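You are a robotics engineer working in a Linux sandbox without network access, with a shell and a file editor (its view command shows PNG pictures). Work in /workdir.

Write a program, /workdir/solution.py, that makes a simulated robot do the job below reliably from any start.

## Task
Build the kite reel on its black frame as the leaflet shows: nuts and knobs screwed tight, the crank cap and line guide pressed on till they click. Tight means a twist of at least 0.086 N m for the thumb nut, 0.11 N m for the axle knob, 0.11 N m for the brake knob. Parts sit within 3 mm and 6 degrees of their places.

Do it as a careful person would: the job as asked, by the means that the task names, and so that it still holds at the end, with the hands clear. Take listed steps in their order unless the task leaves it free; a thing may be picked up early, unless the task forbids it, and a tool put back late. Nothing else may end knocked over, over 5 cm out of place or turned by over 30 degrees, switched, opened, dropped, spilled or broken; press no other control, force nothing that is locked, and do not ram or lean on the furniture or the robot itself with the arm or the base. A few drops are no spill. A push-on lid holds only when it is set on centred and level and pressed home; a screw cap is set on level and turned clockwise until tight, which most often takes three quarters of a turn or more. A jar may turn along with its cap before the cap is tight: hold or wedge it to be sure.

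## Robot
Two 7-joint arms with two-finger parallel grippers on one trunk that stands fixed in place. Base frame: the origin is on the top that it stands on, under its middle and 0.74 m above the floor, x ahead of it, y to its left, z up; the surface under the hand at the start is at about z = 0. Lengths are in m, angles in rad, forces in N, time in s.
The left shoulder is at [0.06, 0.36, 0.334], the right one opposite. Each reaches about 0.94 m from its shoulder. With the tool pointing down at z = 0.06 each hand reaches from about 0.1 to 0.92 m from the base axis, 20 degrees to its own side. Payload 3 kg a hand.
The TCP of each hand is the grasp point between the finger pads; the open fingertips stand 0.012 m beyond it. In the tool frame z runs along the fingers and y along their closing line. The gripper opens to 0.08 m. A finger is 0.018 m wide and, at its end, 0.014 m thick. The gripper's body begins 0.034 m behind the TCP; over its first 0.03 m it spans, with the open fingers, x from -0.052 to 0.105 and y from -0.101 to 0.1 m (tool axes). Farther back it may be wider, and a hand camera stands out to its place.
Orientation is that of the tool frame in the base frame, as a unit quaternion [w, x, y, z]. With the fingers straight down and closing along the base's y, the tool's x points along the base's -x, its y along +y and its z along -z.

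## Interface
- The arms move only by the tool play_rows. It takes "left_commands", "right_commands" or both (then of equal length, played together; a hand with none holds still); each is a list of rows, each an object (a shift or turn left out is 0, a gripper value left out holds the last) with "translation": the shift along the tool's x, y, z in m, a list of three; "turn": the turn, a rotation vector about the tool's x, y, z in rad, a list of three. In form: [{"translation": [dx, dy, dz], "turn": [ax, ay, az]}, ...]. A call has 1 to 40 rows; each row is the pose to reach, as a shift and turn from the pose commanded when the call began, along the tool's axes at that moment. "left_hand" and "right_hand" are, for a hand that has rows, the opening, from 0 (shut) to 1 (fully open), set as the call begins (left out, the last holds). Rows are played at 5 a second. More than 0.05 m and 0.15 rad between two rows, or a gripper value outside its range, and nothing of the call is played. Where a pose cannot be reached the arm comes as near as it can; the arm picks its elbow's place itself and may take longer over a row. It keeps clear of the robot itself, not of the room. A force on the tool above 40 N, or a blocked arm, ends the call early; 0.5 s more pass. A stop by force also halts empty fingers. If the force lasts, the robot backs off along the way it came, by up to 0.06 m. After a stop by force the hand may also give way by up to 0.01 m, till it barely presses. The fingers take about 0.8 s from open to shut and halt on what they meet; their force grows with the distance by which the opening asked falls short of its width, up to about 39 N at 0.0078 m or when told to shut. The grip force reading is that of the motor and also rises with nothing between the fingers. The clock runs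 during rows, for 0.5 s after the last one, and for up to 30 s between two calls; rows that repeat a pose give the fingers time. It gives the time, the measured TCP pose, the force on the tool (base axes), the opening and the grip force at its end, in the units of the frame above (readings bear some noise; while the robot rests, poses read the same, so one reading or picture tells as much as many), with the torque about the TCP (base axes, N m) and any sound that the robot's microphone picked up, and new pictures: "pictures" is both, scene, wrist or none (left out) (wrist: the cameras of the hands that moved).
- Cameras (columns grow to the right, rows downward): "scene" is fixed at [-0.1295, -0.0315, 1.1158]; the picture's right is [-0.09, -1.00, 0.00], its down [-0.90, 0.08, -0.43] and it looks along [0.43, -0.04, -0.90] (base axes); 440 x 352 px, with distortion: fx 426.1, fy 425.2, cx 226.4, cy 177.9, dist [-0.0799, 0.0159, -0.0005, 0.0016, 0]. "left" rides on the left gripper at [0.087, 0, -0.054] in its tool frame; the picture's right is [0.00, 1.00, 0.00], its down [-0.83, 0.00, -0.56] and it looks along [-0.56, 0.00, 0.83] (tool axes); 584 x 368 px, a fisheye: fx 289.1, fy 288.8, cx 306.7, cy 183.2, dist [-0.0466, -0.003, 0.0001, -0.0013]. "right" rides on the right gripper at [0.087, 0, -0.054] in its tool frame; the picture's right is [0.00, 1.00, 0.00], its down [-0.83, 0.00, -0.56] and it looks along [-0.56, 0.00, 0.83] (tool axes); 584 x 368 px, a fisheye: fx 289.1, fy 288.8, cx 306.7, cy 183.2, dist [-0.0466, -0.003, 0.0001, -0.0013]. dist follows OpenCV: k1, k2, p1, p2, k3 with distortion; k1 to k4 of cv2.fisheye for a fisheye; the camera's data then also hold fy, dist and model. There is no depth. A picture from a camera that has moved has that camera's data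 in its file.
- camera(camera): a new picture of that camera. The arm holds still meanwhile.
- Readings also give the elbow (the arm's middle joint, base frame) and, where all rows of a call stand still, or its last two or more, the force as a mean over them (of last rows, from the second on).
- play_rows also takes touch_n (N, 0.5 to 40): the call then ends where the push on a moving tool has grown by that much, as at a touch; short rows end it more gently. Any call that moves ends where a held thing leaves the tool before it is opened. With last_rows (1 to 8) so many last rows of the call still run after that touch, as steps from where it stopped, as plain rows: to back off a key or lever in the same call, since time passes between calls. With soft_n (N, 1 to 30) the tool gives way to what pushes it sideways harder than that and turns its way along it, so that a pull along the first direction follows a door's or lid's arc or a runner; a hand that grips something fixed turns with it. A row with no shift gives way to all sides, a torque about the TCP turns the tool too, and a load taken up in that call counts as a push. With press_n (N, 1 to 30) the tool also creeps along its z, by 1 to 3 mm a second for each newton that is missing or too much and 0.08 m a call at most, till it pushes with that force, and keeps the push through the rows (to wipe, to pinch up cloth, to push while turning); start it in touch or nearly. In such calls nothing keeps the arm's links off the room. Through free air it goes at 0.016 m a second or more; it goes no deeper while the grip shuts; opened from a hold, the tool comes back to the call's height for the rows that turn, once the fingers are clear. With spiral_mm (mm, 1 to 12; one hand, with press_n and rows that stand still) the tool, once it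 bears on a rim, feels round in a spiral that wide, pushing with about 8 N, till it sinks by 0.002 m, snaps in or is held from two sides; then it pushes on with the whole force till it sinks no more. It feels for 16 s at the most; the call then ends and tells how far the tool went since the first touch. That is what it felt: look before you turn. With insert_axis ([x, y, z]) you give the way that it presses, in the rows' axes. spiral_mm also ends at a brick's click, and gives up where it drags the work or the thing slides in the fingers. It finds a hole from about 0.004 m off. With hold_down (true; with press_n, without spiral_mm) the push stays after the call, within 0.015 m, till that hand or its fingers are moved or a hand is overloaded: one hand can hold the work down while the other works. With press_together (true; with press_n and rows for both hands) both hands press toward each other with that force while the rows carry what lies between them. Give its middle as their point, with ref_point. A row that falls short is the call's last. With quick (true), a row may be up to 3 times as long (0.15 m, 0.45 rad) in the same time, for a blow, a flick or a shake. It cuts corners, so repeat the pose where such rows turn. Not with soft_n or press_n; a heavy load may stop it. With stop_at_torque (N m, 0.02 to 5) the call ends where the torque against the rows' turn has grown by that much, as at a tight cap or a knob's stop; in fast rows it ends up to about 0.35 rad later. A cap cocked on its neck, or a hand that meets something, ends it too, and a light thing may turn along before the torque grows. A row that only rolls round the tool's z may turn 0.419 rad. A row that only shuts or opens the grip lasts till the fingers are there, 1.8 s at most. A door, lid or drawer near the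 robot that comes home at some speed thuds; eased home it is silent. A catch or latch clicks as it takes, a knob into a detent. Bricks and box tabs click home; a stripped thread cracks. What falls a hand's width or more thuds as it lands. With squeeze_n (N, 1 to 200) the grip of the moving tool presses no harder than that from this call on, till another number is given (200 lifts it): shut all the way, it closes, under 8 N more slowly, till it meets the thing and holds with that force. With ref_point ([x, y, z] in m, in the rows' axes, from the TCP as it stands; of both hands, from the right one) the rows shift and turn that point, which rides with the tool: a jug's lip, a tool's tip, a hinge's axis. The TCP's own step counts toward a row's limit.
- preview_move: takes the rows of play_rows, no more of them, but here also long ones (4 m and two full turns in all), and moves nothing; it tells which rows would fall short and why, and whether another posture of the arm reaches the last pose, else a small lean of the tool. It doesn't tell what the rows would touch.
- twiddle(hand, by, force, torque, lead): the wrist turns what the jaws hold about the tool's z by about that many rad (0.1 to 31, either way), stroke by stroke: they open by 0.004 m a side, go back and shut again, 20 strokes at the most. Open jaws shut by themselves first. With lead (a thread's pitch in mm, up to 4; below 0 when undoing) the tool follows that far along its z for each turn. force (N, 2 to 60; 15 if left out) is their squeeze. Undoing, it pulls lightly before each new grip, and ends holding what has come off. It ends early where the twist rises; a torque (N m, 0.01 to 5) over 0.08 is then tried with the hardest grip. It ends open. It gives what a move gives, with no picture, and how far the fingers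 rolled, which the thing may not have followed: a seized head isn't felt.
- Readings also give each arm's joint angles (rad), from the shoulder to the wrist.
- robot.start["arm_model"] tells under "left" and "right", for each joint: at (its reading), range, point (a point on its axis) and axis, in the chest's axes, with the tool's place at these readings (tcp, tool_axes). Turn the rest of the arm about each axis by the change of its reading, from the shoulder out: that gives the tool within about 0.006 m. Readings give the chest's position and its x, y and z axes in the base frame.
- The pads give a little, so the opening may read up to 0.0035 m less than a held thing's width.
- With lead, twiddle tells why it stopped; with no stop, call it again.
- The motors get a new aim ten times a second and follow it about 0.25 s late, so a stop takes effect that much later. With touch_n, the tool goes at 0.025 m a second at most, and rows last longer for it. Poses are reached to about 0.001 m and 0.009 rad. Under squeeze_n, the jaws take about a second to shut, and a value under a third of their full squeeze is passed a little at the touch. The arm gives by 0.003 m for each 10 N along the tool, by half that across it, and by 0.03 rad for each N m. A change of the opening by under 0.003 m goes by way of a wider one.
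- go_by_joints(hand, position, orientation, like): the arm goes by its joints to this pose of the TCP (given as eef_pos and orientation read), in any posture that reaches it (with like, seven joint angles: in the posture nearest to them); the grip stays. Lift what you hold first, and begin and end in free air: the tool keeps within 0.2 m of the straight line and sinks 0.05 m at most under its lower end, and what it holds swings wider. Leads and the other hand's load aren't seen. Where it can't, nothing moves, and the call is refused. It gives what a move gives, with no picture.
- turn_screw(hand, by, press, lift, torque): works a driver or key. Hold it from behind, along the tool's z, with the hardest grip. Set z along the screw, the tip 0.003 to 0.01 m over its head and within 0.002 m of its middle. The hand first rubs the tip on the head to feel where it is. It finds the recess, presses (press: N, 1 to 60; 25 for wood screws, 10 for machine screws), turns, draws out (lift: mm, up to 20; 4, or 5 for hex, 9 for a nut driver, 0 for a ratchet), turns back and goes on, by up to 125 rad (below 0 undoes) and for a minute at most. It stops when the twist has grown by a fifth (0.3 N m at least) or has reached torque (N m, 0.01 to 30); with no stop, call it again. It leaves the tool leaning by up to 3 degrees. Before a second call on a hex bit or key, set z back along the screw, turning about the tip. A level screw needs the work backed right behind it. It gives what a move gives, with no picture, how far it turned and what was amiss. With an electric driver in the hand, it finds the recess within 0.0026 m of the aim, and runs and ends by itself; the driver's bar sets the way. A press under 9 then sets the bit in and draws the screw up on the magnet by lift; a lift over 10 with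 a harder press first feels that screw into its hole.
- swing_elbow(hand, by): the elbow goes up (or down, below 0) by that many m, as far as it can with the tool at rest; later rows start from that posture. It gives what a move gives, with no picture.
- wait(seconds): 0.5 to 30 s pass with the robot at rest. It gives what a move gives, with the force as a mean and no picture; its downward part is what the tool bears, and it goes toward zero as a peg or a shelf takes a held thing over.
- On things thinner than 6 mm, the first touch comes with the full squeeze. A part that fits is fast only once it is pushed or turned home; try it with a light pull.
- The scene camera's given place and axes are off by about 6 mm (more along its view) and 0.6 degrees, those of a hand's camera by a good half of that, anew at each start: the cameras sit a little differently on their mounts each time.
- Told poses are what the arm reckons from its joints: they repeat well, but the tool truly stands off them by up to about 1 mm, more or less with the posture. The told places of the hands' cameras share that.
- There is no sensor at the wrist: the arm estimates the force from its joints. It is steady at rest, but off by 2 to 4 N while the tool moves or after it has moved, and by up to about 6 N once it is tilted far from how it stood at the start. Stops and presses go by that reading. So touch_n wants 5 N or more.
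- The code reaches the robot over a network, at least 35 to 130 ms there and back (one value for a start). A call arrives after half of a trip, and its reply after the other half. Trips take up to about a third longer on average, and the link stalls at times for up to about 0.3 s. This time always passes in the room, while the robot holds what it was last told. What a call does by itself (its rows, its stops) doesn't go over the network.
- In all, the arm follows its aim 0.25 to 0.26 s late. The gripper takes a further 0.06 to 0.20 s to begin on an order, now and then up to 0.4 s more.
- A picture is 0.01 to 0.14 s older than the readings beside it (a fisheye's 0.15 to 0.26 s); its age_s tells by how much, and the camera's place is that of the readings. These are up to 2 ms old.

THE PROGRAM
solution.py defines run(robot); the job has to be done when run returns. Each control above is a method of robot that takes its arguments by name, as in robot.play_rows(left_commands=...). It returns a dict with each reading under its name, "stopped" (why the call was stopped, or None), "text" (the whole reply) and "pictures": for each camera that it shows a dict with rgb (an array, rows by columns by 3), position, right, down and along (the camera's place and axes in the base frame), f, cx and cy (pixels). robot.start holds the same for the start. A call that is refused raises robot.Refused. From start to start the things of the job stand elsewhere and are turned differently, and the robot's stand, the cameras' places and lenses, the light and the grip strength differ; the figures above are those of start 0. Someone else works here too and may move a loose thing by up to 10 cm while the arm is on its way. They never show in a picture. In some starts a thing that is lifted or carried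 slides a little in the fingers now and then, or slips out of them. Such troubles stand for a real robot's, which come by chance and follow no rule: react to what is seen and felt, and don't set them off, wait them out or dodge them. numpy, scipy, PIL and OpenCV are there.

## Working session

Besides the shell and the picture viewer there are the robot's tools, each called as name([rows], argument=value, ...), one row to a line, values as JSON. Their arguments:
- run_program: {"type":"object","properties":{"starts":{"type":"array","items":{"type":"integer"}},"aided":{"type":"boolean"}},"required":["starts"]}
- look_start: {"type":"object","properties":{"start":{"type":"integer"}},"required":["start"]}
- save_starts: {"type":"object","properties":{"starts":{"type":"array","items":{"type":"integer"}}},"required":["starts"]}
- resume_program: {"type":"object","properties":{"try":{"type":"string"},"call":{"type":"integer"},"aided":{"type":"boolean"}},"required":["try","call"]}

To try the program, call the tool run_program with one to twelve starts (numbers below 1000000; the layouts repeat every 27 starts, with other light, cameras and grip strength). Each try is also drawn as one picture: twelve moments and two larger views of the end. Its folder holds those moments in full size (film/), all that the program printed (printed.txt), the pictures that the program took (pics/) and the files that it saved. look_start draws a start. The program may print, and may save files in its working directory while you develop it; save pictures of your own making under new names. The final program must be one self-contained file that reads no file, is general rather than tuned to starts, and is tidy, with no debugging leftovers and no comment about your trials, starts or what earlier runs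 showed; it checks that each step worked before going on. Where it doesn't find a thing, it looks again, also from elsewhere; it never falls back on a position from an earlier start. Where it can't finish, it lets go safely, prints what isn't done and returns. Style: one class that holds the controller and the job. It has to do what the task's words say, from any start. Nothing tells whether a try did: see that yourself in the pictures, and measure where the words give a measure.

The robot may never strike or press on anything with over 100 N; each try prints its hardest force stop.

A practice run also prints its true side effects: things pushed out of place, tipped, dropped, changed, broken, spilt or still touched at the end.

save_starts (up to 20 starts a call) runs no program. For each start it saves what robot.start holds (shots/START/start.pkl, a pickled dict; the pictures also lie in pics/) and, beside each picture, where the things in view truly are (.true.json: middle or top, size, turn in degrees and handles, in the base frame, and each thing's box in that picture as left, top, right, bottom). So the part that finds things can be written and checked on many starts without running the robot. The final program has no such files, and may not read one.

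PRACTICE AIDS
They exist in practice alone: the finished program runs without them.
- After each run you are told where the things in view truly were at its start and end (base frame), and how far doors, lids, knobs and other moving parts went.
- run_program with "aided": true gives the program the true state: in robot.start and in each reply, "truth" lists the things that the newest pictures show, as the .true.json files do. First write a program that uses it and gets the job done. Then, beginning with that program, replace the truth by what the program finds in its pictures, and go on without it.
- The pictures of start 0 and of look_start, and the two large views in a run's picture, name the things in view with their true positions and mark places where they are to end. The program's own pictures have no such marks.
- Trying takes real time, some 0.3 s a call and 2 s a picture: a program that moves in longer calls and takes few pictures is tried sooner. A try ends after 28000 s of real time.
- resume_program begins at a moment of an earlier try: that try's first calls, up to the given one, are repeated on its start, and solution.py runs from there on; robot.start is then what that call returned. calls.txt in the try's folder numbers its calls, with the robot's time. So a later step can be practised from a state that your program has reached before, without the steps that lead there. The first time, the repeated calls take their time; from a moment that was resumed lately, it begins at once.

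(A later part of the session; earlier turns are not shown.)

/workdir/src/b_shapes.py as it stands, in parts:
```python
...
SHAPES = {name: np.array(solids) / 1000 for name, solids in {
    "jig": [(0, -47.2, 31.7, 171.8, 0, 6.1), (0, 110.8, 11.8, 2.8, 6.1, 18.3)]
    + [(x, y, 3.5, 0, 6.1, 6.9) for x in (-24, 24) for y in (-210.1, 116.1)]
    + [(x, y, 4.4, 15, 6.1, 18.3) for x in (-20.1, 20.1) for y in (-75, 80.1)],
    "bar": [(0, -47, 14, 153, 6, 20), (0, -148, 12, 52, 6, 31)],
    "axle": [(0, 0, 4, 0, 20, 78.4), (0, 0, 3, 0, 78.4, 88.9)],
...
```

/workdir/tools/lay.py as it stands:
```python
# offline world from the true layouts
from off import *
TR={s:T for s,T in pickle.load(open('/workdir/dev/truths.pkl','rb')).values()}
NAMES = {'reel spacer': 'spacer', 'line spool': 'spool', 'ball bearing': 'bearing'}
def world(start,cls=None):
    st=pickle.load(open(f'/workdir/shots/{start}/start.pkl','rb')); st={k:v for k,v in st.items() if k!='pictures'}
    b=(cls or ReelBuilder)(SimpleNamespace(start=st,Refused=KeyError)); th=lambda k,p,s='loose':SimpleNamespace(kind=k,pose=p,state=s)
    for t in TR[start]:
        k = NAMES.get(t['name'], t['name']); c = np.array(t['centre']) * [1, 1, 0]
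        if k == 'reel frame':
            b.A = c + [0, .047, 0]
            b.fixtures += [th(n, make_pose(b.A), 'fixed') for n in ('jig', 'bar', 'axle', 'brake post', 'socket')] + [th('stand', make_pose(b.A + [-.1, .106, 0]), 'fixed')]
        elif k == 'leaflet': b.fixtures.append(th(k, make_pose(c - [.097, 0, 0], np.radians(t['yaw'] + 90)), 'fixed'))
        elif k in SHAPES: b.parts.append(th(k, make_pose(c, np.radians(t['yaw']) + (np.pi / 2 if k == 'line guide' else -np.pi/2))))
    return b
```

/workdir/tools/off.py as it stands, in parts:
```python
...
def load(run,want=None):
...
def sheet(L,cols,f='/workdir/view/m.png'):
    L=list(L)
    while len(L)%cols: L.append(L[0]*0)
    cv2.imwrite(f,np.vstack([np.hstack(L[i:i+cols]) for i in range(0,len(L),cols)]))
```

run_program(starts=[1,2,6,7,8,11,14,15,16,17,19,22], aided=true)

```text
start 1: the program ran to its end; ended at 69 s after 42 calls; force stops 0; side effects: none; picture: runs/025_start1/film.png
truly, at the start (base frame, m): reel spacer middle [0.166, -0.179, 0.005], turned 138.0 degrees; studded flange middle [0.353, 0.236, 0.022], turned -138.0 degrees; line spool middle [0.473, 0.43, 0.013], turned 101.0 degrees; crank flange middle [0.392, -0.409, 0.023], turned 14.0 degrees; ball bearing middle [0.176, 0.085, 0.004], turned 86.0 degrees; ball bearing middle [0.269, -0.274, 0.004], turned 166.0 degrees; crank grip middle [0.152, -0.008, 0.017], turned 127.0 degrees; thumb nut middle [0.277, -0.326, 0.009], turned 72.0 degrees; thumb nut middle [0.27, -0.18, 0.009], turned -147.0 degrees; axle knob middle [0.192, -0.414, 0.01], turned 24.0 degrees; brake knob middle [0.502, -0.616, 0.011], turned 20.0 degrees; line guide middle [0.437, -0.059, 0.02], turned 57.0 degrees; leaflet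 middle [0.624, -0.072, 0.133], turned -86.0 degrees; reel frame middle [0.335, -0.107, 0.048], turned -90.0 degrees
truly, at the end (base frame, m): reel spacer middle [0.166, -0.179, 0.005], turned 138.0 degrees; studded flange middle [0.353, 0.236, 0.022], turned -138.0 degrees; line spool middle [0.473, 0.43, 0.013], turned 101.0 degrees; crank flange middle [0.392, -0.409, 0.023], turned 14.0 degrees; ball bearing middle [0.176, 0.085, 0.004], turned 86.0 degrees; ball bearing middle [0.269, -0.274, 0.004], turned 166.0 degrees; crank grip middle [0.152, -0.008, 0.017], turned 127.0 degrees; thumb nut middle [0.08, -0.235, 0.009], turned 35.0 degrees; thumb nut middle [0.277, -0.326, 0.009], turned 72.0 degrees; thumb nut middle [0.27, -0.18, 0.009], turned -147.0 degrees; axle knob middle [0.192, -0.414, 0.01], turned 24.0 degrees; brake knob middle [0.502, -0.616, 0.011], turned 20.0 degrees; crank cap middle [0.202, 0.296, 0.006], turned 158.0 degrees; line guide middle [0.437, -0.059, 0.02], turned 57.0 degrees; small hub middle [0.26, 0.86, 0.02], turned -80.0 degrees

start 2: the program ran to its end; ended at 68 s after 41 calls; force stops 0; side effects: none; picture: runs/025_start2/film.png
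truly, at the start (base frame, m): studded flange middle [0.342, 0.111, 0.022], turned 7.0 degrees; line spool middle [0.496, 0.334, 0.013], turned -6.0 degrees; crank flange middle [0.338, -0.452, 0.023], turned 91.0 degrees; ball bearing middle [0.274, -0.194, 0.004], turned -12.0 degrees; ball bearing middle [0.412, -0.556, 0.004], turned -85.0 degrees; crank grip middle [0.156, -0.195, 0.017], turned -31.0 degrees; thumb nut middle [0.177, -0.24, 0.009], turned 70.0 degrees; thumb nut middle [0.486, -0.419, 0.009], turned -177.0 degrees; thumb nut middle [0.216, -0.283, 0.009], turned 62.0 degrees; axle knob middle [0.514, -0.595, 0.01], turned 171.0 degrees; brake knob middle [0.307, -0.606, 0.011], turned -31.0 degrees; crank cap middle [0.263, -0.125, 0.006], turned 111.0 degrees; line guide middle [0.076, -0.056, 0.02], turned -5.0 degrees; leaflet middle [0.601, -0.129, 0.133], turned -91.0 degrees; reel frame middle [0.335, -0.207, 0.048], turned -90.0 degrees
truly, at the end (base frame, m): reel spacer middle [0.073, 0.155, 0.005], turned 68.0 degrees; studded flange middle [0.342, 0.111, 0.022], turned 7.0 degrees; line spool middle [0.496, 0.334, 0.013], turned -6.0 degrees; crank flange middle [0.338, -0.452, 0.023], turned 91.0 degrees; ball bearing middle [0.274, -0.194, 0.004], turned -12.0 degrees; ball bearing middle [0.412, -0.556, 0.004], turned -85.0 degrees; crank grip middle [0.156, -0.195, 0.017], turned -31.0 degrees; thumb nut middle [0.177, -0.24, 0.009], turned 70.0 degrees; thumb nut middle [0.486, -0.419, 0.009], turned -177.0 degrees; thumb nut middle [0.216, -0.283, 0.009], turned 62.0 degrees; axle knob middle [0.514, -0.595, 0.01], turned 171.0 degrees; brake knob middle [0.307, -0.606, 0.011], turned -31.0 degrees; crank cap middle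 [0.263, -0.125, 0.006], turned 111.0 degrees; line guide middle [0.076, -0.056, 0.02], turned -5.0 degrees; small hub middle [0.26, 0.76, 0.02], turned -80.0 degrees; large petal middle [0.249, 0.934, 0.029], turned -90.0 degrees

start 6: the program ran to its end; ended at 72 s after 41 calls; force stops 0; side effects: none; picture: runs/025_start6/film.png
truly, at the start (base frame, m): reel spacer middle [0.138, 0.069, 0.005], turned 111.0 degrees; studded flange middle [0.326, 0.168, 0.022], turned -90.0 degrees; line spool middle [0.401, 0.379, 0.013], turned -52.0 degrees; crank flange middle [0.356, -0.381, 0.023], turned -2.0 degrees; ball bearing middle [0.132, 0.242, 0.004], turned 100.0 degrees; ball bearing middle [0.03, -0.247, 0.004], turned -147.0 degrees; crank grip middle [0.281, 0.305, 0.017], turned 67.0 degrees; thumb nut middle [0.249, -0.086, 0.009], turned 38.0 degrees; thumb nut middle [0.217, -0.326, 0.009], turned 83.0 degrees; thumb nut middle [0.469, -0.43, 0.009], turned 48.0 degrees; axle knob middle [0.447, -0.525, 0.01], turned 43.0 degrees; brake knob middle [0.393, -0.085, 0.011], turned 71.0 degrees; crank cap middle [0.132, 0.2, 0.006], turned 106.0 degrees; line guide middle [0.183, -0.125, 0.02], turned 129.0 degrees; leaflet middle [0.612, -0.074, 0.133], turned -84.0 degrees; reel frame middle [0.335, -0.107, 0.048], turned -90.0 degrees
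truly, at the end (base frame, m): reel spacer middle [0.138, 0.069, 0.005], turned 111.0 degrees; studded flange middle [0.326, 0.168, 0.022], turned -90.0 degrees; line spool middle [0.401, 0.379, 0.013], turned -52.0 degrees; crank flange middle [0.356, -0.381, 0.023], turned -2.0 degrees; ball bearing middle [0.132, 0.242, 0.004], turned 100.0 degrees; ball bearing middle [0.03, -0.247, 0.004], turned -147.0 degrees; crank grip middle [0.281, 0.305, 0.017], turned 67.0 degrees; thumb nut middle [0.249, -0.086, 0.009], turned 38.0 degrees; thumb nut middle [0.217, -0.326, 0.009], turned 83.0 degrees; thumb nut middle [0.469, -0.43, 0.009], turned 48.0 degrees; axle knob middle [0.447, -0.525, 0.01], turned 43.0 degrees; brake knob middle [0.393, -0.085, 0.011], turned 71.0 degrees; crank cap middle [0.132, 0.2, 0.006], turned 106.0 degrees; line guide middle [0.183, -0.125, 0.02], turned 129.0 degrees; small hub middle [0.26, 0.86, 0.02], turned -80.0 degrees

start 7: the program ran to its end; ended at 69 s after 42 calls; force stops 0; side effects: none; picture: runs/025_start7/film.png
truly, at the start (base frame, m): studded flange middle [0.377, 0.118, 0.022], turned 100.0 degrees; line spool middle [0.329, 0.352, 0.013], turned -153.0 degrees; crank flange middle [0.592, -0.393, 0.023], turned -112.0 degrees; ball bearing middle [0.262, -0.155, 0.004], turned -171.0 degrees; ball bearing middle [0.241, -0.212, 0.004], turned 58.0 degrees; crank grip middle [0.206, -0.072, 0.017], turned 38.0 degrees; thumb nut middle [0.399, -0.169, 0.009], turned 159.0 degrees; thumb nut middle [0.165, -0.283, 0.009], turned -161.0 degrees; thumb nut middle [0.411, -0.461, 0.009], turned 124.0 degrees; axle knob middle [0.343, -0.611, 0.01], turned 66.0 degrees; brake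 knob middle [0.264, -0.384, 0.011], turned 5.0 degrees; line guide middle [0.456, -0.047, 0.02], turned -180.0 degrees; leaflet middle [0.603, -0.029, 0.133], turned -92.0 degrees; reel frame middle [0.335, -0.157, 0.048], turned -90.0 degrees
truly, at the end (base frame, m): reel spacer middle [0.164, 0.056, 0.005], turned -42.0 degrees; studded flange middle [0.377, 0.118, 0.022], turned 100.0 degrees; line spool middle [0.329, 0.352, 0.013], turned -153.0 degrees; crank flange middle [0.592, -0.393, 0.023], turned -112.0 degrees; ball bearing middle [0.262, -0.155, 0.004], turned -171.0 degrees; ball bearing middle [0.241, -0.212, 0.004], turned 58.0 degrees; crank grip middle [0.206, -0.072, 0.017], turned 38.0 degrees; thumb nut middle [0.165, -0.283, 0.009], turned -161.0 degrees; thumb nut middle [0.411, -0.461, 0.009], turned 124.0 degrees; axle knob middle [0.343, -0.611, 0.01], turned 66.0 degrees; brake knob middle [0.264, -0.384, 0.011], turned 5.0 degrees; crank cap middle [0.28, 0.229, 0.006], turned -91.0 degrees; small hub middle [0.26, 0.81, 0.02], turned -80.0 degrees; large petal middle [0.249, 0.984, 0.029], turned -90.0 degrees; large petal middle [0.334, 0.984, 0.029], turned -90.0 degrees

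start 8: the program ran to its end; ended at 71 s after 41 calls; force stops 0; side effects: none; picture: runs/025_start8/film.png
truly, at the start (base frame, m): studded flange middle [0.345, 0.397, 0.022], turned -100.0 degrees; line spool middle [0.339, 0.62, 0.013], turned -94.0 degrees; crank flange middle [0.557, -0.183, 0.023], turned 85.0 degrees; ball bearing middle [0.503, 0.416, 0.004], turned 131.0 degrees; ball bearing middle [0.298, -0.17, 0.004], turned -163.0 degrees; crank grip middle [0.148, 0.167, 0.017], turned 48.0 degrees; thumb nut middle [0.288, 0.118, 0.009], turned -83.0 degrees; thumb nut middle [0.401, -0.312, 0.009], turned -121.0 degrees; thumb nut middle [0.119, -0.237, 0.009], turned 89.0 degrees; axle knob middle [0.2, -0.002, 0.01], turned 178.0 degrees; brake knob middle [0.324, -0.333, 0.011], turned -66.0 degrees; crank cap middle [0.455, 0.444, 0.006], turned -147.0 degrees; line guide middle [0.39, 0.004, 0.02], turned 89.0 degrees; leaflet middle [0.598, 0.161, 0.133], turned -93.0 degrees
truly, at the end (base frame, m): reel spacer middle [0.227, 0.067, 0.005], turned -14.0 degrees; studded flange middle [0.345, 0.397, 0.022], turned -100.0 degrees; line spool middle [0.339, 0.62, 0.013], turned -94.0 degrees; crank flange middle [0.557, -0.183, 0.023], turned 85.0 degrees; ball bearing middle [0.503, 0.416, 0.004], turned 131.0 degrees; ball bearing middle [0.298, -0.17, 0.004], turned -163.0 degrees; crank grip middle [0.148, 0.167, 0.017], turned 48.0 degrees; thumb nut middle [0.288, 0.118, 0.009], turned -83.0 degrees; thumb nut middle [0.401, -0.312, 0.009], turned -121.0 degrees; thumb nut middle [0.119, -0.237, 0.009], turned 89.0 degrees; axle knob middle [0.2, -0.002, 0.01], turned 178.0 degrees; brake knob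 middle [0.324, -0.333, 0.011], turned -66.0 degrees; crank cap middle [0.455, 0.444, 0.006], turned -147.0 degrees; line guide middle [0.39, 0.004, 0.02], turned 89.0 degrees

start 11: the program ran to its end; ended at 71 s after 41 calls; force stops 0; side effects: none; picture: runs/025_start11/film.png
truly, at the start (base frame, m): reel spacer middle [0.249, -0.098, 0.005], turned -6.0 degrees; studded flange middle [0.417, 0.191, 0.022], turned 171.0 degrees; line spool middle [0.444, 0.379, 0.013], turned 27.0 degrees; crank flange middle [0.401, -0.361, 0.023], turned 84.0 degrees; ball bearing middle [0.087, 0.076, 0.004], turned -4.0 degrees; ball bearing middle [0.196, -0.442, 0.004], turned 37.0 degrees; crank grip middle [0.127, -0.085, 0.017], turned -78.0 degrees; thumb nut middle [0.062, -0.238, 0.009], turned 51.0 degrees; thumb nut middle [0.413, -0.185, 0.009], turned 28.0 degrees; thumb nut middle [0.261, -0.31, 0.009], turned 161.0 degrees; axle knob middle [0.285, -0.427, 0.01], turned -34.0 degrees; brake knob middle [0.222, -0.5, 0.011], turned 71.0 degrees; crank cap middle [0.067, 0.214, 0.006], turned 48.0 degrees; line guide middle [0.408, -0.03, 0.02], turned -82.0 degrees; leaflet middle [0.617, -0.12, 0.133], turned -93.0 degrees; reel frame middle [0.335, -0.107, 0.048], turned -90.0 degrees
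truly, at the end (base frame, m): reel spacer middle [0.249, -0.098, 0.005], turned -6.0 degrees; studded flange middle [0.417, 0.191, 0.022], turned 171.0 degrees; line spool middle [0.444, 0.379, 0.013], turned 27.0 degrees; crank flange middle [0.401, -0.361, 0.023], turned 84.0 degrees; ball bearing middle [0.087, 0.076, 0.004], turned -4.0 degrees; ball bearing middle [0.196, -0.442, 0.004], turned 37.0 degrees; crank grip middle [0.127, -0.085, 0.017], turned -78.0 degrees; thumb nut middle [0.062, -0.238, 0.009], turned 51.0 degrees; thumb nut middle [0.413, -0.185, 0.009], turned 28.0 degrees; thumb nut middle [0.261, -0.31, 0.009], turned 161.0 degrees; axle knob middle [0.285, -0.427, 0.01], turned -34.0 degrees; brake knob middle [0.222, -0.5, 0.011], turned 71.0 degrees; crank cap middle [0.067, 0.214, 0.006], turned 48.0 degrees; line guide middle [0.408, -0.03, 0.02], turned -82.0 degrees; small hub middle [0.26, 0.86, 0.02], turned -80.0 degrees

start 14: the program ran to its end; ended at 72 s after 42 calls; force stops 0; side effects: none; picture: runs/025_start14/film.png
truly, at the start (base frame, m): studded flange middle [0.21, 0.491, 0.022], turned 106.0 degrees; line spool middle [0.422, 0.504, 0.013], turned -89.0 degrees; crank flange middle [0.138, -0.212, 0.023], turned 99.0 degrees; ball bearing middle [0.212, 0.111, 0.004], turned 145.0 degrees; ball bearing middle [0.399, -0.052, 0.004], turned 96.0 degrees; crank grip middle [0.204, 0.155, 0.017], turned -144.0 degrees; thumb nut middle [0.406, 0.067, 0.009], turned -73.0 degrees; thumb nut middle [0.403, 0.023, 0.009], turned -116.0 degrees; axle knob middle [0.296, -0.205, 0.01], turned -90.0 degrees; brake knob middle [0.296, -0.104, 0.011], turned 24.0 degrees; crank cap middle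 [0.357, 0.288, 0.006], turned 83.0 degrees; line guide middle [0.234, -0.052, 0.02], turned 102.0 degrees; leaflet middle [0.565, 0.172, 0.133], turned -83.0 degrees; reel frame middle [0.285, 0.143, 0.048], turned -90.0 degrees
truly, at the end (base frame, m): reel spacer middle [0.144, 0.155, 0.005], turned -3.0 degrees; studded flange middle [0.21, 0.491, 0.022], turned 106.0 degrees; line spool middle [0.422, 0.504, 0.013], turned -89.0 degrees; crank flange middle [0.138, -0.212, 0.023], turned 99.0 degrees; ball bearing middle [0.212, 0.111, 0.004], turned 145.0 degrees; ball bearing middle [0.399, -0.052, 0.004], turned 96.0 degrees; crank grip middle [0.204, 0.155, 0.017], turned -144.0 degrees; thumb nut middle [0.406, 0.067, 0.009], turned -73.0 degrees; thumb nut middle [0.1, 0.077, 0.009], turned 65.0 degrees; thumb nut middle [0.403, 0.023, 0.009], turned -116.0 degrees; axle knob middle [0.296, -0.205, 0.01], turned -90.0 degrees; brake knob middle [0.296, -0.104, 0.011], turned 24.0 degrees; crank cap middle [0.357, 0.288, 0.006], turned 83.0 degrees; line guide middle [0.234, -0.052, 0.02], turned 102.0 degrees

start 15: the program ran to its end; ended at 70 s after 42 calls; force stops 0; side effects: none; picture: runs/025_start15/film.png
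truly, at the start (base frame, m): reel spacer middle [0.254, -0.159, 0.005], turned -98.0 degrees; studded flange middle [0.43, 0.295, 0.022], turned -83.0 degrees; line spool middle [0.296, 0.55, 0.013], turned 11.0 degrees; crank flange middle [0.431, -0.431, 0.023], turned -94.0 degrees; ball bearing middle [0.096, 0.142, 0.004], turned 54.0 degrees; ball bearing middle [0.168, 0.086, 0.004], turned 4.0 degrees; crank grip middle [0.363, 0.441, 0.017], turned 45.0 degrees; thumb nut middle [0.414, -0.322, 0.009], turned -163.0 degrees; thumb nut middle [0.4, -0.079, 0.009], turned 22.0 degrees; thumb nut middle [0.028, -0.199, 0.009], turned 140.0 degrees; axle knob middle [0.26, -0.256, 0.01], turned 42.0 degrees; brake knob middle [0.171, -0.246, 0.011], turned -40.0 degrees; line guide middle [0.415, -0.025, 0.02], turned 13.0 degrees; leaflet middle [0.612, -0.026, 0.133], turned -84.0 degrees; reel frame middle [0.335, -0.007, 0.048], turned -90.0 degrees
truly, at the end (base frame, m): reel spacer middle [0.254, -0.159, 0.005], turned -98.0 degrees; studded flange middle [0.43, 0.295, 0.022], turned -83.0 degrees; line spool middle [0.296, 0.55, 0.013], turned 11.0 degrees; crank flange middle [0.431, -0.431, 0.023], turned -94.0 degrees; ball bearing middle [0.096, 0.142, 0.004], turned 54.0 degrees; ball bearing middle [0.168, 0.086, 0.004], turned 4.0 degrees; crank grip middle [0.363, 0.441, 0.017], turned 45.0 degrees; thumb nut middle [0.414, -0.322, 0.009], turned -163.0 degrees; thumb nut middle [0.4, -0.079, 0.009], turned 22.0 degrees; thumb nut middle [0.028, -0.199, 0.009], turned 140.0 degrees; axle knob middle [0.26, -0.256, 0.01], turned 42.0 degrees; brake knob middle [0.171, -0.246, 0.011], turned -40.0 degrees; crank cap middle [0.086, 0.183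, 0.006], turned -176.0 degrees; line guide middle [0.415, -0.025, 0.02], turned 13.0 degrees; small hub middle [0.26, 0.96, 0.02], turned -80.0 degrees

start 16: the program ran to its end; ended at 74 s after 41 calls; force stops 0; side effects: none; picture: runs/025_start16/film.png
truly, at the start (base frame, m): reel spacer middle [0.182, 0.5, 0.005], turned 135.0 degrees; studded flange middle [0.315, 0.328, 0.022], turned 26.0 degrees; line spool middle [0.31, 0.495, 0.013], turned -90.0 degrees; crank flange middle [0.525, -0.227, 0.023], turned -99.0 degrees; ball bearing middle [0.187, 0.031, 0.004], turned -130.0 degrees; ball bearing middle [0.417, 0.03, 0.004], turned -6.0 degrees; crank grip middle [0.435, 0.569, 0.017], turned -139.0 degrees; thumb nut middle [0.211, -0.047, 0.009], turned 51.0 degrees; thumb nut middle [0.074, -0.15, 0.009], turned -10.0 degrees; thumb nut middle [0.257, -0.379, 0.009], turned -166.0 degrees; axle knob middle [0.212, -0.13, 0.01], turned 108.0 degrees; brake knob middle [0.311, -0.305, 0.011], turned -117.0 degrees; crank cap middle [0.111, 0.13, 0.006], turned -177.0 degrees; line guide middle [0.067, 0.2, 0.02], turned 107.0 degrees; leaflet middle [0.555, 0.144, 0.133], turned -90.0 degrees; reel frame middle [0.285, 0.043, 0.048], turned -90.0 degrees
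truly, at the end (base frame, m): reel spacer middle [0.182, 0.5, 0.005], turned 135.0 degrees; studded flange middle [0.315, 0.328, 0.022], turned 26.0 degrees; line spool middle [0.31, 0.495, 0.013], turned -90.0 degrees; crank flange middle [0.525, -0.227, 0.023], turned -99.0 degrees; ball bearing middle [0.187, 0.031, 0.004], turned -130.0 degrees; ball bearing middle [0.417, 0.03, 0.004], turned -6.0 degrees; crank grip middle [0.435, 0.569, 0.017], turned -139.0 degrees; thumb nut middle [0.211, -0.047, 0.009], turned 51.0 degrees; thumb nut middle [0.074, -0.15, 0.009], turned -10.0 degrees; thumb nut middle [0.257, -0.379, 0.009], turned -166.0 degrees; axle knob middle [0.212, -0.13, 0.01], turned 108.0 degrees; brake knob middle [0.311, -0.305, 0.011], turned -117.0 degrees; crank cap middle [0.111, 0.13, 0.006], turned -177.0 degrees; line guide middle [0.067, 0.2, 0.02], turned 107.0 degrees

start 17: the program ran to its end; ended at 70 s after 42 calls; force stops 0; side effects: none; picture: runs/025_start17/film.png
truly, at the start (base frame, m): studded flange middle [0.361, 0.271, 0.022], turned -81.0 degrees; line spool middle [0.23, 0.459, 0.013], turned 55.0 degrees; crank flange middle [0.385, -0.275, 0.023], turned -114.0 degrees; ball bearing middle [0.423, -0.04, 0.004], turned -51.0 degrees; ball bearing middle [0.41, 0.004, 0.004], turned 97.0 degrees; thumb nut middle [0.406, -0.425, 0.009], turned -45.0 degrees; thumb nut middle [0.612, -0.369, 0.009], turned -178.0 degrees; axle knob middle [0.215, -0.353, 0.01], turned 49.0 degrees; brake knob middle [0.338, -0.464, 0.011], turned 42.0 degrees; line guide middle [0.451, -0.08, 0.02], turned -91.0 degrees; leaflet middle [0.613, 0.107, 0.133], turned -86.0 degrees; reel frame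 middle [0.335, -0.007, 0.048], turned -90.0 degrees
truly, at the end (base frame, m): reel spacer middle [0.176, 0.181, 0.005], turned -45.0 degrees; studded flange middle [0.361, 0.271, 0.022], turned -81.0 degrees; line spool middle [0.23, 0.459, 0.013], turned 55.0 degrees; crank flange middle [0.385, -0.275, 0.023], turned -114.0 degrees; ball bearing middle [0.423, -0.04, 0.004], turned -51.0 degrees; ball bearing middle [0.41, 0.004, 0.004], turned 97.0 degrees; crank grip middle [0.132, 0.188, 0.017], turned 41.0 degrees; thumb nut middle [0.175, -0.08, 0.009], turned 102.0 degrees; thumb nut middle [0.406, -0.425, 0.009], turned -45.0 degrees; thumb nut middle [0.612, -0.369, 0.009], turned -178.0 degrees; axle knob middle [0.215, -0.353, 0.01], turned 49.0 degrees; brake knob middle [0.338, -0.464, 0.011], turned 42.0 degrees; crank cap middle [0.236, 0.071, 0.006], turned 112.0 degrees; line guide middle [0.451, -0.08, 0.02], turned -91.0 degrees; small hub middle [0.26, 0.96, 0.02], turned -80.0 degrees

start 19: the program ran to its end; ended at 70 s after 42 calls; force stops 0; side effects: none; picture: runs/025_start19/film.png
truly, at the start (base frame, m): reel spacer middle [0.389, -0.086, 0.005], turned -163.0 degrees; studded flange middle [0.349, 0.22, 0.022], turned -106.0 degrees; line spool middle [0.382, 0.503, 0.013], turned -49.0 degrees; crank flange middle [0.354, -0.316, 0.023], turned -3.0 degrees; ball bearing middle [0.435, 0.068, 0.004], turned 32.0 degrees; ball bearing middle [0.404, -0.187, 0.004], turned 14.0 degrees; crank grip middle [0.364, 0.35, 0.017], turned 85.0 degrees; thumb nut middle [0.274, -0.028, 0.009], turned -38.0 degrees; thumb nut middle [0.433, -0.109, 0.009], turned 104.0 degrees; axle knob middle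 [0.196, -0.077, 0.01], turned 173.0 degrees; brake knob middle [0.505, -0.391, 0.011], turned -78.0 degrees; crank cap middle [0.096, 0.025, 0.006], turned 87.0 degrees; line guide middle [0.183, -0.168, 0.02], turned -143.0 degrees; leaflet middle [0.575, 0.005, 0.133], turned -92.0 degrees; reel frame middle [0.335, -0.057, 0.048], turned -90.0 degrees
truly, at the end (base frame, m): reel spacer middle [0.389, -0.086, 0.005], turned -163.0 degrees; studded flange middle [0.349, 0.22, 0.022], turned -106.0 degrees; line spool middle [0.382, 0.503, 0.013], turned -49.0 degrees; crank flange middle [0.354, -0.316, 0.023], turned -3.0 degrees; ball bearing middle [0.435, 0.068, 0.004], turned 32.0 degrees; ball bearing middle [0.404, -0.187, 0.004], turned 14.0 degrees; crank grip middle [0.364, 0.35, 0.017], turned 85.0 degrees; thumb nut middle [0.191, -0.52, 0.009], turned 110.0 degrees; thumb nut middle [0.274, -0.028, 0.009], turned -38.0 degrees; thumb nut middle [0.433, -0.109, 0.009], turned 104.0 degrees; axle knob middle [0.196, -0.077, 0.01], turned 173.0 degrees; brake knob middle [0.505, -0.391, 0.011], turned -78.0 degrees; crank cap middle [0.096, 0.025, 0.006], turned 87.0 degrees; line guide middle [0.183, -0.168, 0.02], turned -143.0 degrees; small hub middle [0.26, 0.91, 0.02], turned -80.0 degrees

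start 22: the program ran to its end; ended at 71 s after 41 calls; force stops 0; side effects: none; picture: runs/025_start22/film.png
truly, at the start (base frame, m): reel spacer middle [0.4, 0.174, 0.005], turned 50.0 degrees; studded flange middle [0.377, 0.378, 0.022], turned -98.0 degrees; line spool middle [0.313, 0.584, 0.013], turned -155.0 degrees; crank flange middle [0.164, 0.012, 0.023], turned -110.0 degrees; ball bearing middle [0.448, 0.155, 0.004], turned 65.0 degrees; crank grip middle [0.14, 0.221, 0.017], turned 23.0 degrees; thumb nut middle [0.232, -0.145, 0.009], turned -93.0 degrees; thumb nut middle [0.426, -0.128, 0.009], turned 74.0 degrees; thumb nut middle [0.265, -0.402, 0.009], turned 78.0 degrees; axle knob middle [0.113, -0.191, 0.01], turned 168.0 degrees; brake knob middle [0.46, -0.076, 0.011], turned -97.0 degrees; crank cap middle [0.52, 0.557, 0.006], turned -125.0 degrees; line guide middle [0.176, 0.135, 0.02], turned -29.0 degrees; leaflet middle [0.606, 0.217, 0.133], turned -94.0 degrees; reel frame middle [0.335, 0.093, 0.048], turned -90.0 degrees
truly, at the end (base frame, m): reel spacer middle [0.4, 0.174, 0.005], turned 50.0 degrees; studded flange middle [0.377, 0.378, 0.022], turned -98.0 degrees; line spool middle [0.313, 0.584, 0.013], turned -155.0 degrees; crank flange middle [0.164, 0.012, 0.023], turned -110.0 degrees; ball bearing middle [0.06, 0.514, 0.004], turned 147.0 degrees; ball bearing middle [0.448, 0.155, 0.004], turned 65.0 degrees; crank grip middle [0.14, 0.221, 0.017], turned 23.0 degrees; thumb nut middle [0.232, -0.145, 0.009], turned -93.0 degrees; thumb nut middle [0.426, -0.128, 0.009], turned 74.0 degrees; thumb nut middle [0.265, -0.402, 0.009], turned 78.0 degrees; axle knob middle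 [0.113, -0.191, 0.01], turned 168.0 degrees; brake knob middle [0.46, -0.076, 0.011], turned -97.0 degrees; crank cap middle [0.52, 0.557, 0.006], turned -125.0 degrees; line guide middle [0.176, 0.135, 0.02], turned -29.0 degrees
```

```bash
cd /workdir; for r in runs/025_start*; do echo $r $(stat -c '%w' $r/log.txt | cut -c12-19) $(stat -c '%y' $r/film.png | cut -c12-19); cut -c1-250 $r/log.txt; done
```

```text
runs/025_start1 19:54:55 00:00:00
runs/025_start11 19:54:55 00:00:00
runs/025_start14 19:53:57 00:00:00
runs/025_start15 19:54:26 00:00:00
runs/025_start16 19:54:22 00:00:00
runs/025_start17 19:53:58 00:00:00
runs/025_start19 19:53:56 00:00:00
runs/025_start2 19:54:27 00:00:00
runs/025_start22 19:53:55 00:00:00
runs/025_start6 19:54:27 00:00:00
runs/025_start7 19:54:52 00:00:00
runs/025_start8 19:54:57 00:00:00
```

```bash
cd /workdir
cd tools; cat > sv.py <<'E'
from lay import *
STARTS=[1,2,6,7,8,11,14,15,16,17,19,22]
def survey(s):
    b,V=load(f'025_start{s}'); T={}
    for v in V.values():
        for t in v.truth: T[(t['name'],round(t['centre'][0],2),round(t['centre'][1],2))]=t
    return b,list(V.values()),list(T.values())
E
python3 - <<'E'
from sv import *
b,V,T=survey(15)
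sheet([cv2.resize(v.image.clip(0,255).astype(np.uint8)[::-1,::-1,::-1],None,fx=.8,fy=.8,interpolation=cv2.INTER_AREA) for v in V],4)
print([(s,sum(NAMES.get(t['name'],t['name']) in SHAPES for t in survey(s)[2])) for s in STARTS])
E
```

```text
[(1, 15), (2, 15), (6, 15), (7, 15), (8, 15), (11, 15), (14, 15), (15, 15), (16, 15), (17, 15), (19, 15), (22, 15)]
```

View /workdir/view/m.png

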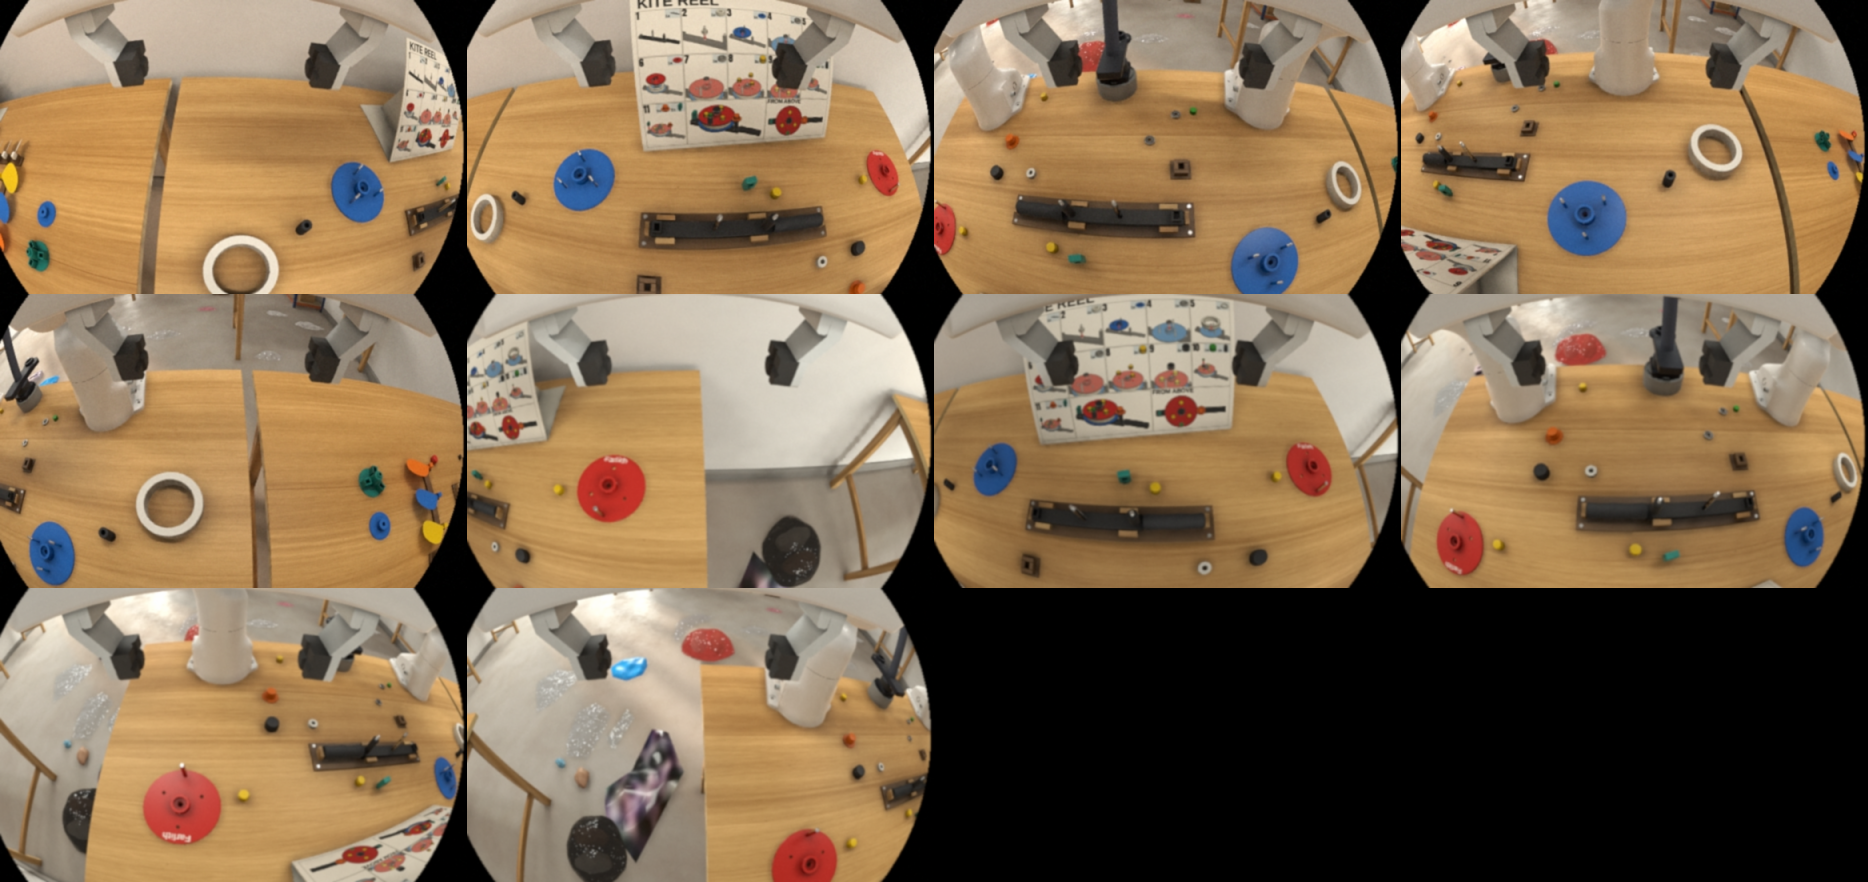

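```bash
cd /workdir; ls; ls src tools dev runs; wc -l src/*
```

```text
dev
pics
runs
shots
solution.py
src
start0
tools
view
dev:
collect.py
exp1.py
exp2.py
probe.py
proxy.py
survey.py
truth0.pkl
truths.pkl

runs:
002_start1
004_start0
005_start0
006_start0
007_start0
008_start0
008_start13
008_start18
009_start0
010_start0
011_start0
012_start0
013_start0
014_start0
015_start0
016_start0
017_start0
018_start0
018_start4
018_start7
019_start0
020_start0
021_start0
022_start0
023_start0
023_start27
023_start54
024_start0
024_start27
024_start54
025_start1
025_start11
025_start14
025_start15
025_start16
025_start17
025_start19
025_start2
025_start22
025_start6
025_start7
025_start8

src:
a_head.py
b_shapes.py
c_job.py
c_robot.py
d_geom.py
e_kin.py
k_class.py
m_motion.py
v_vision.py

tools:
_a.py
base.py
build.py
caltest.py
cam.py
colstat.py
dims.py
fdims.py
gj.py
kin.py
lay.py
mont.py
off.py
pdims.py
pic.py
seq.py
side.py
sv.py
truth.py
vt.py
   18 src/a_head.py
   33 src/b_shapes.py
    4 src/c_job.py
   26 src/c_robot.py
  117 src/d_geom.py
   63 src/e_kin.py
   18 src/k_class.py
  192 src/m_motion.py
  151 src/v_vision.py
  622 total
```

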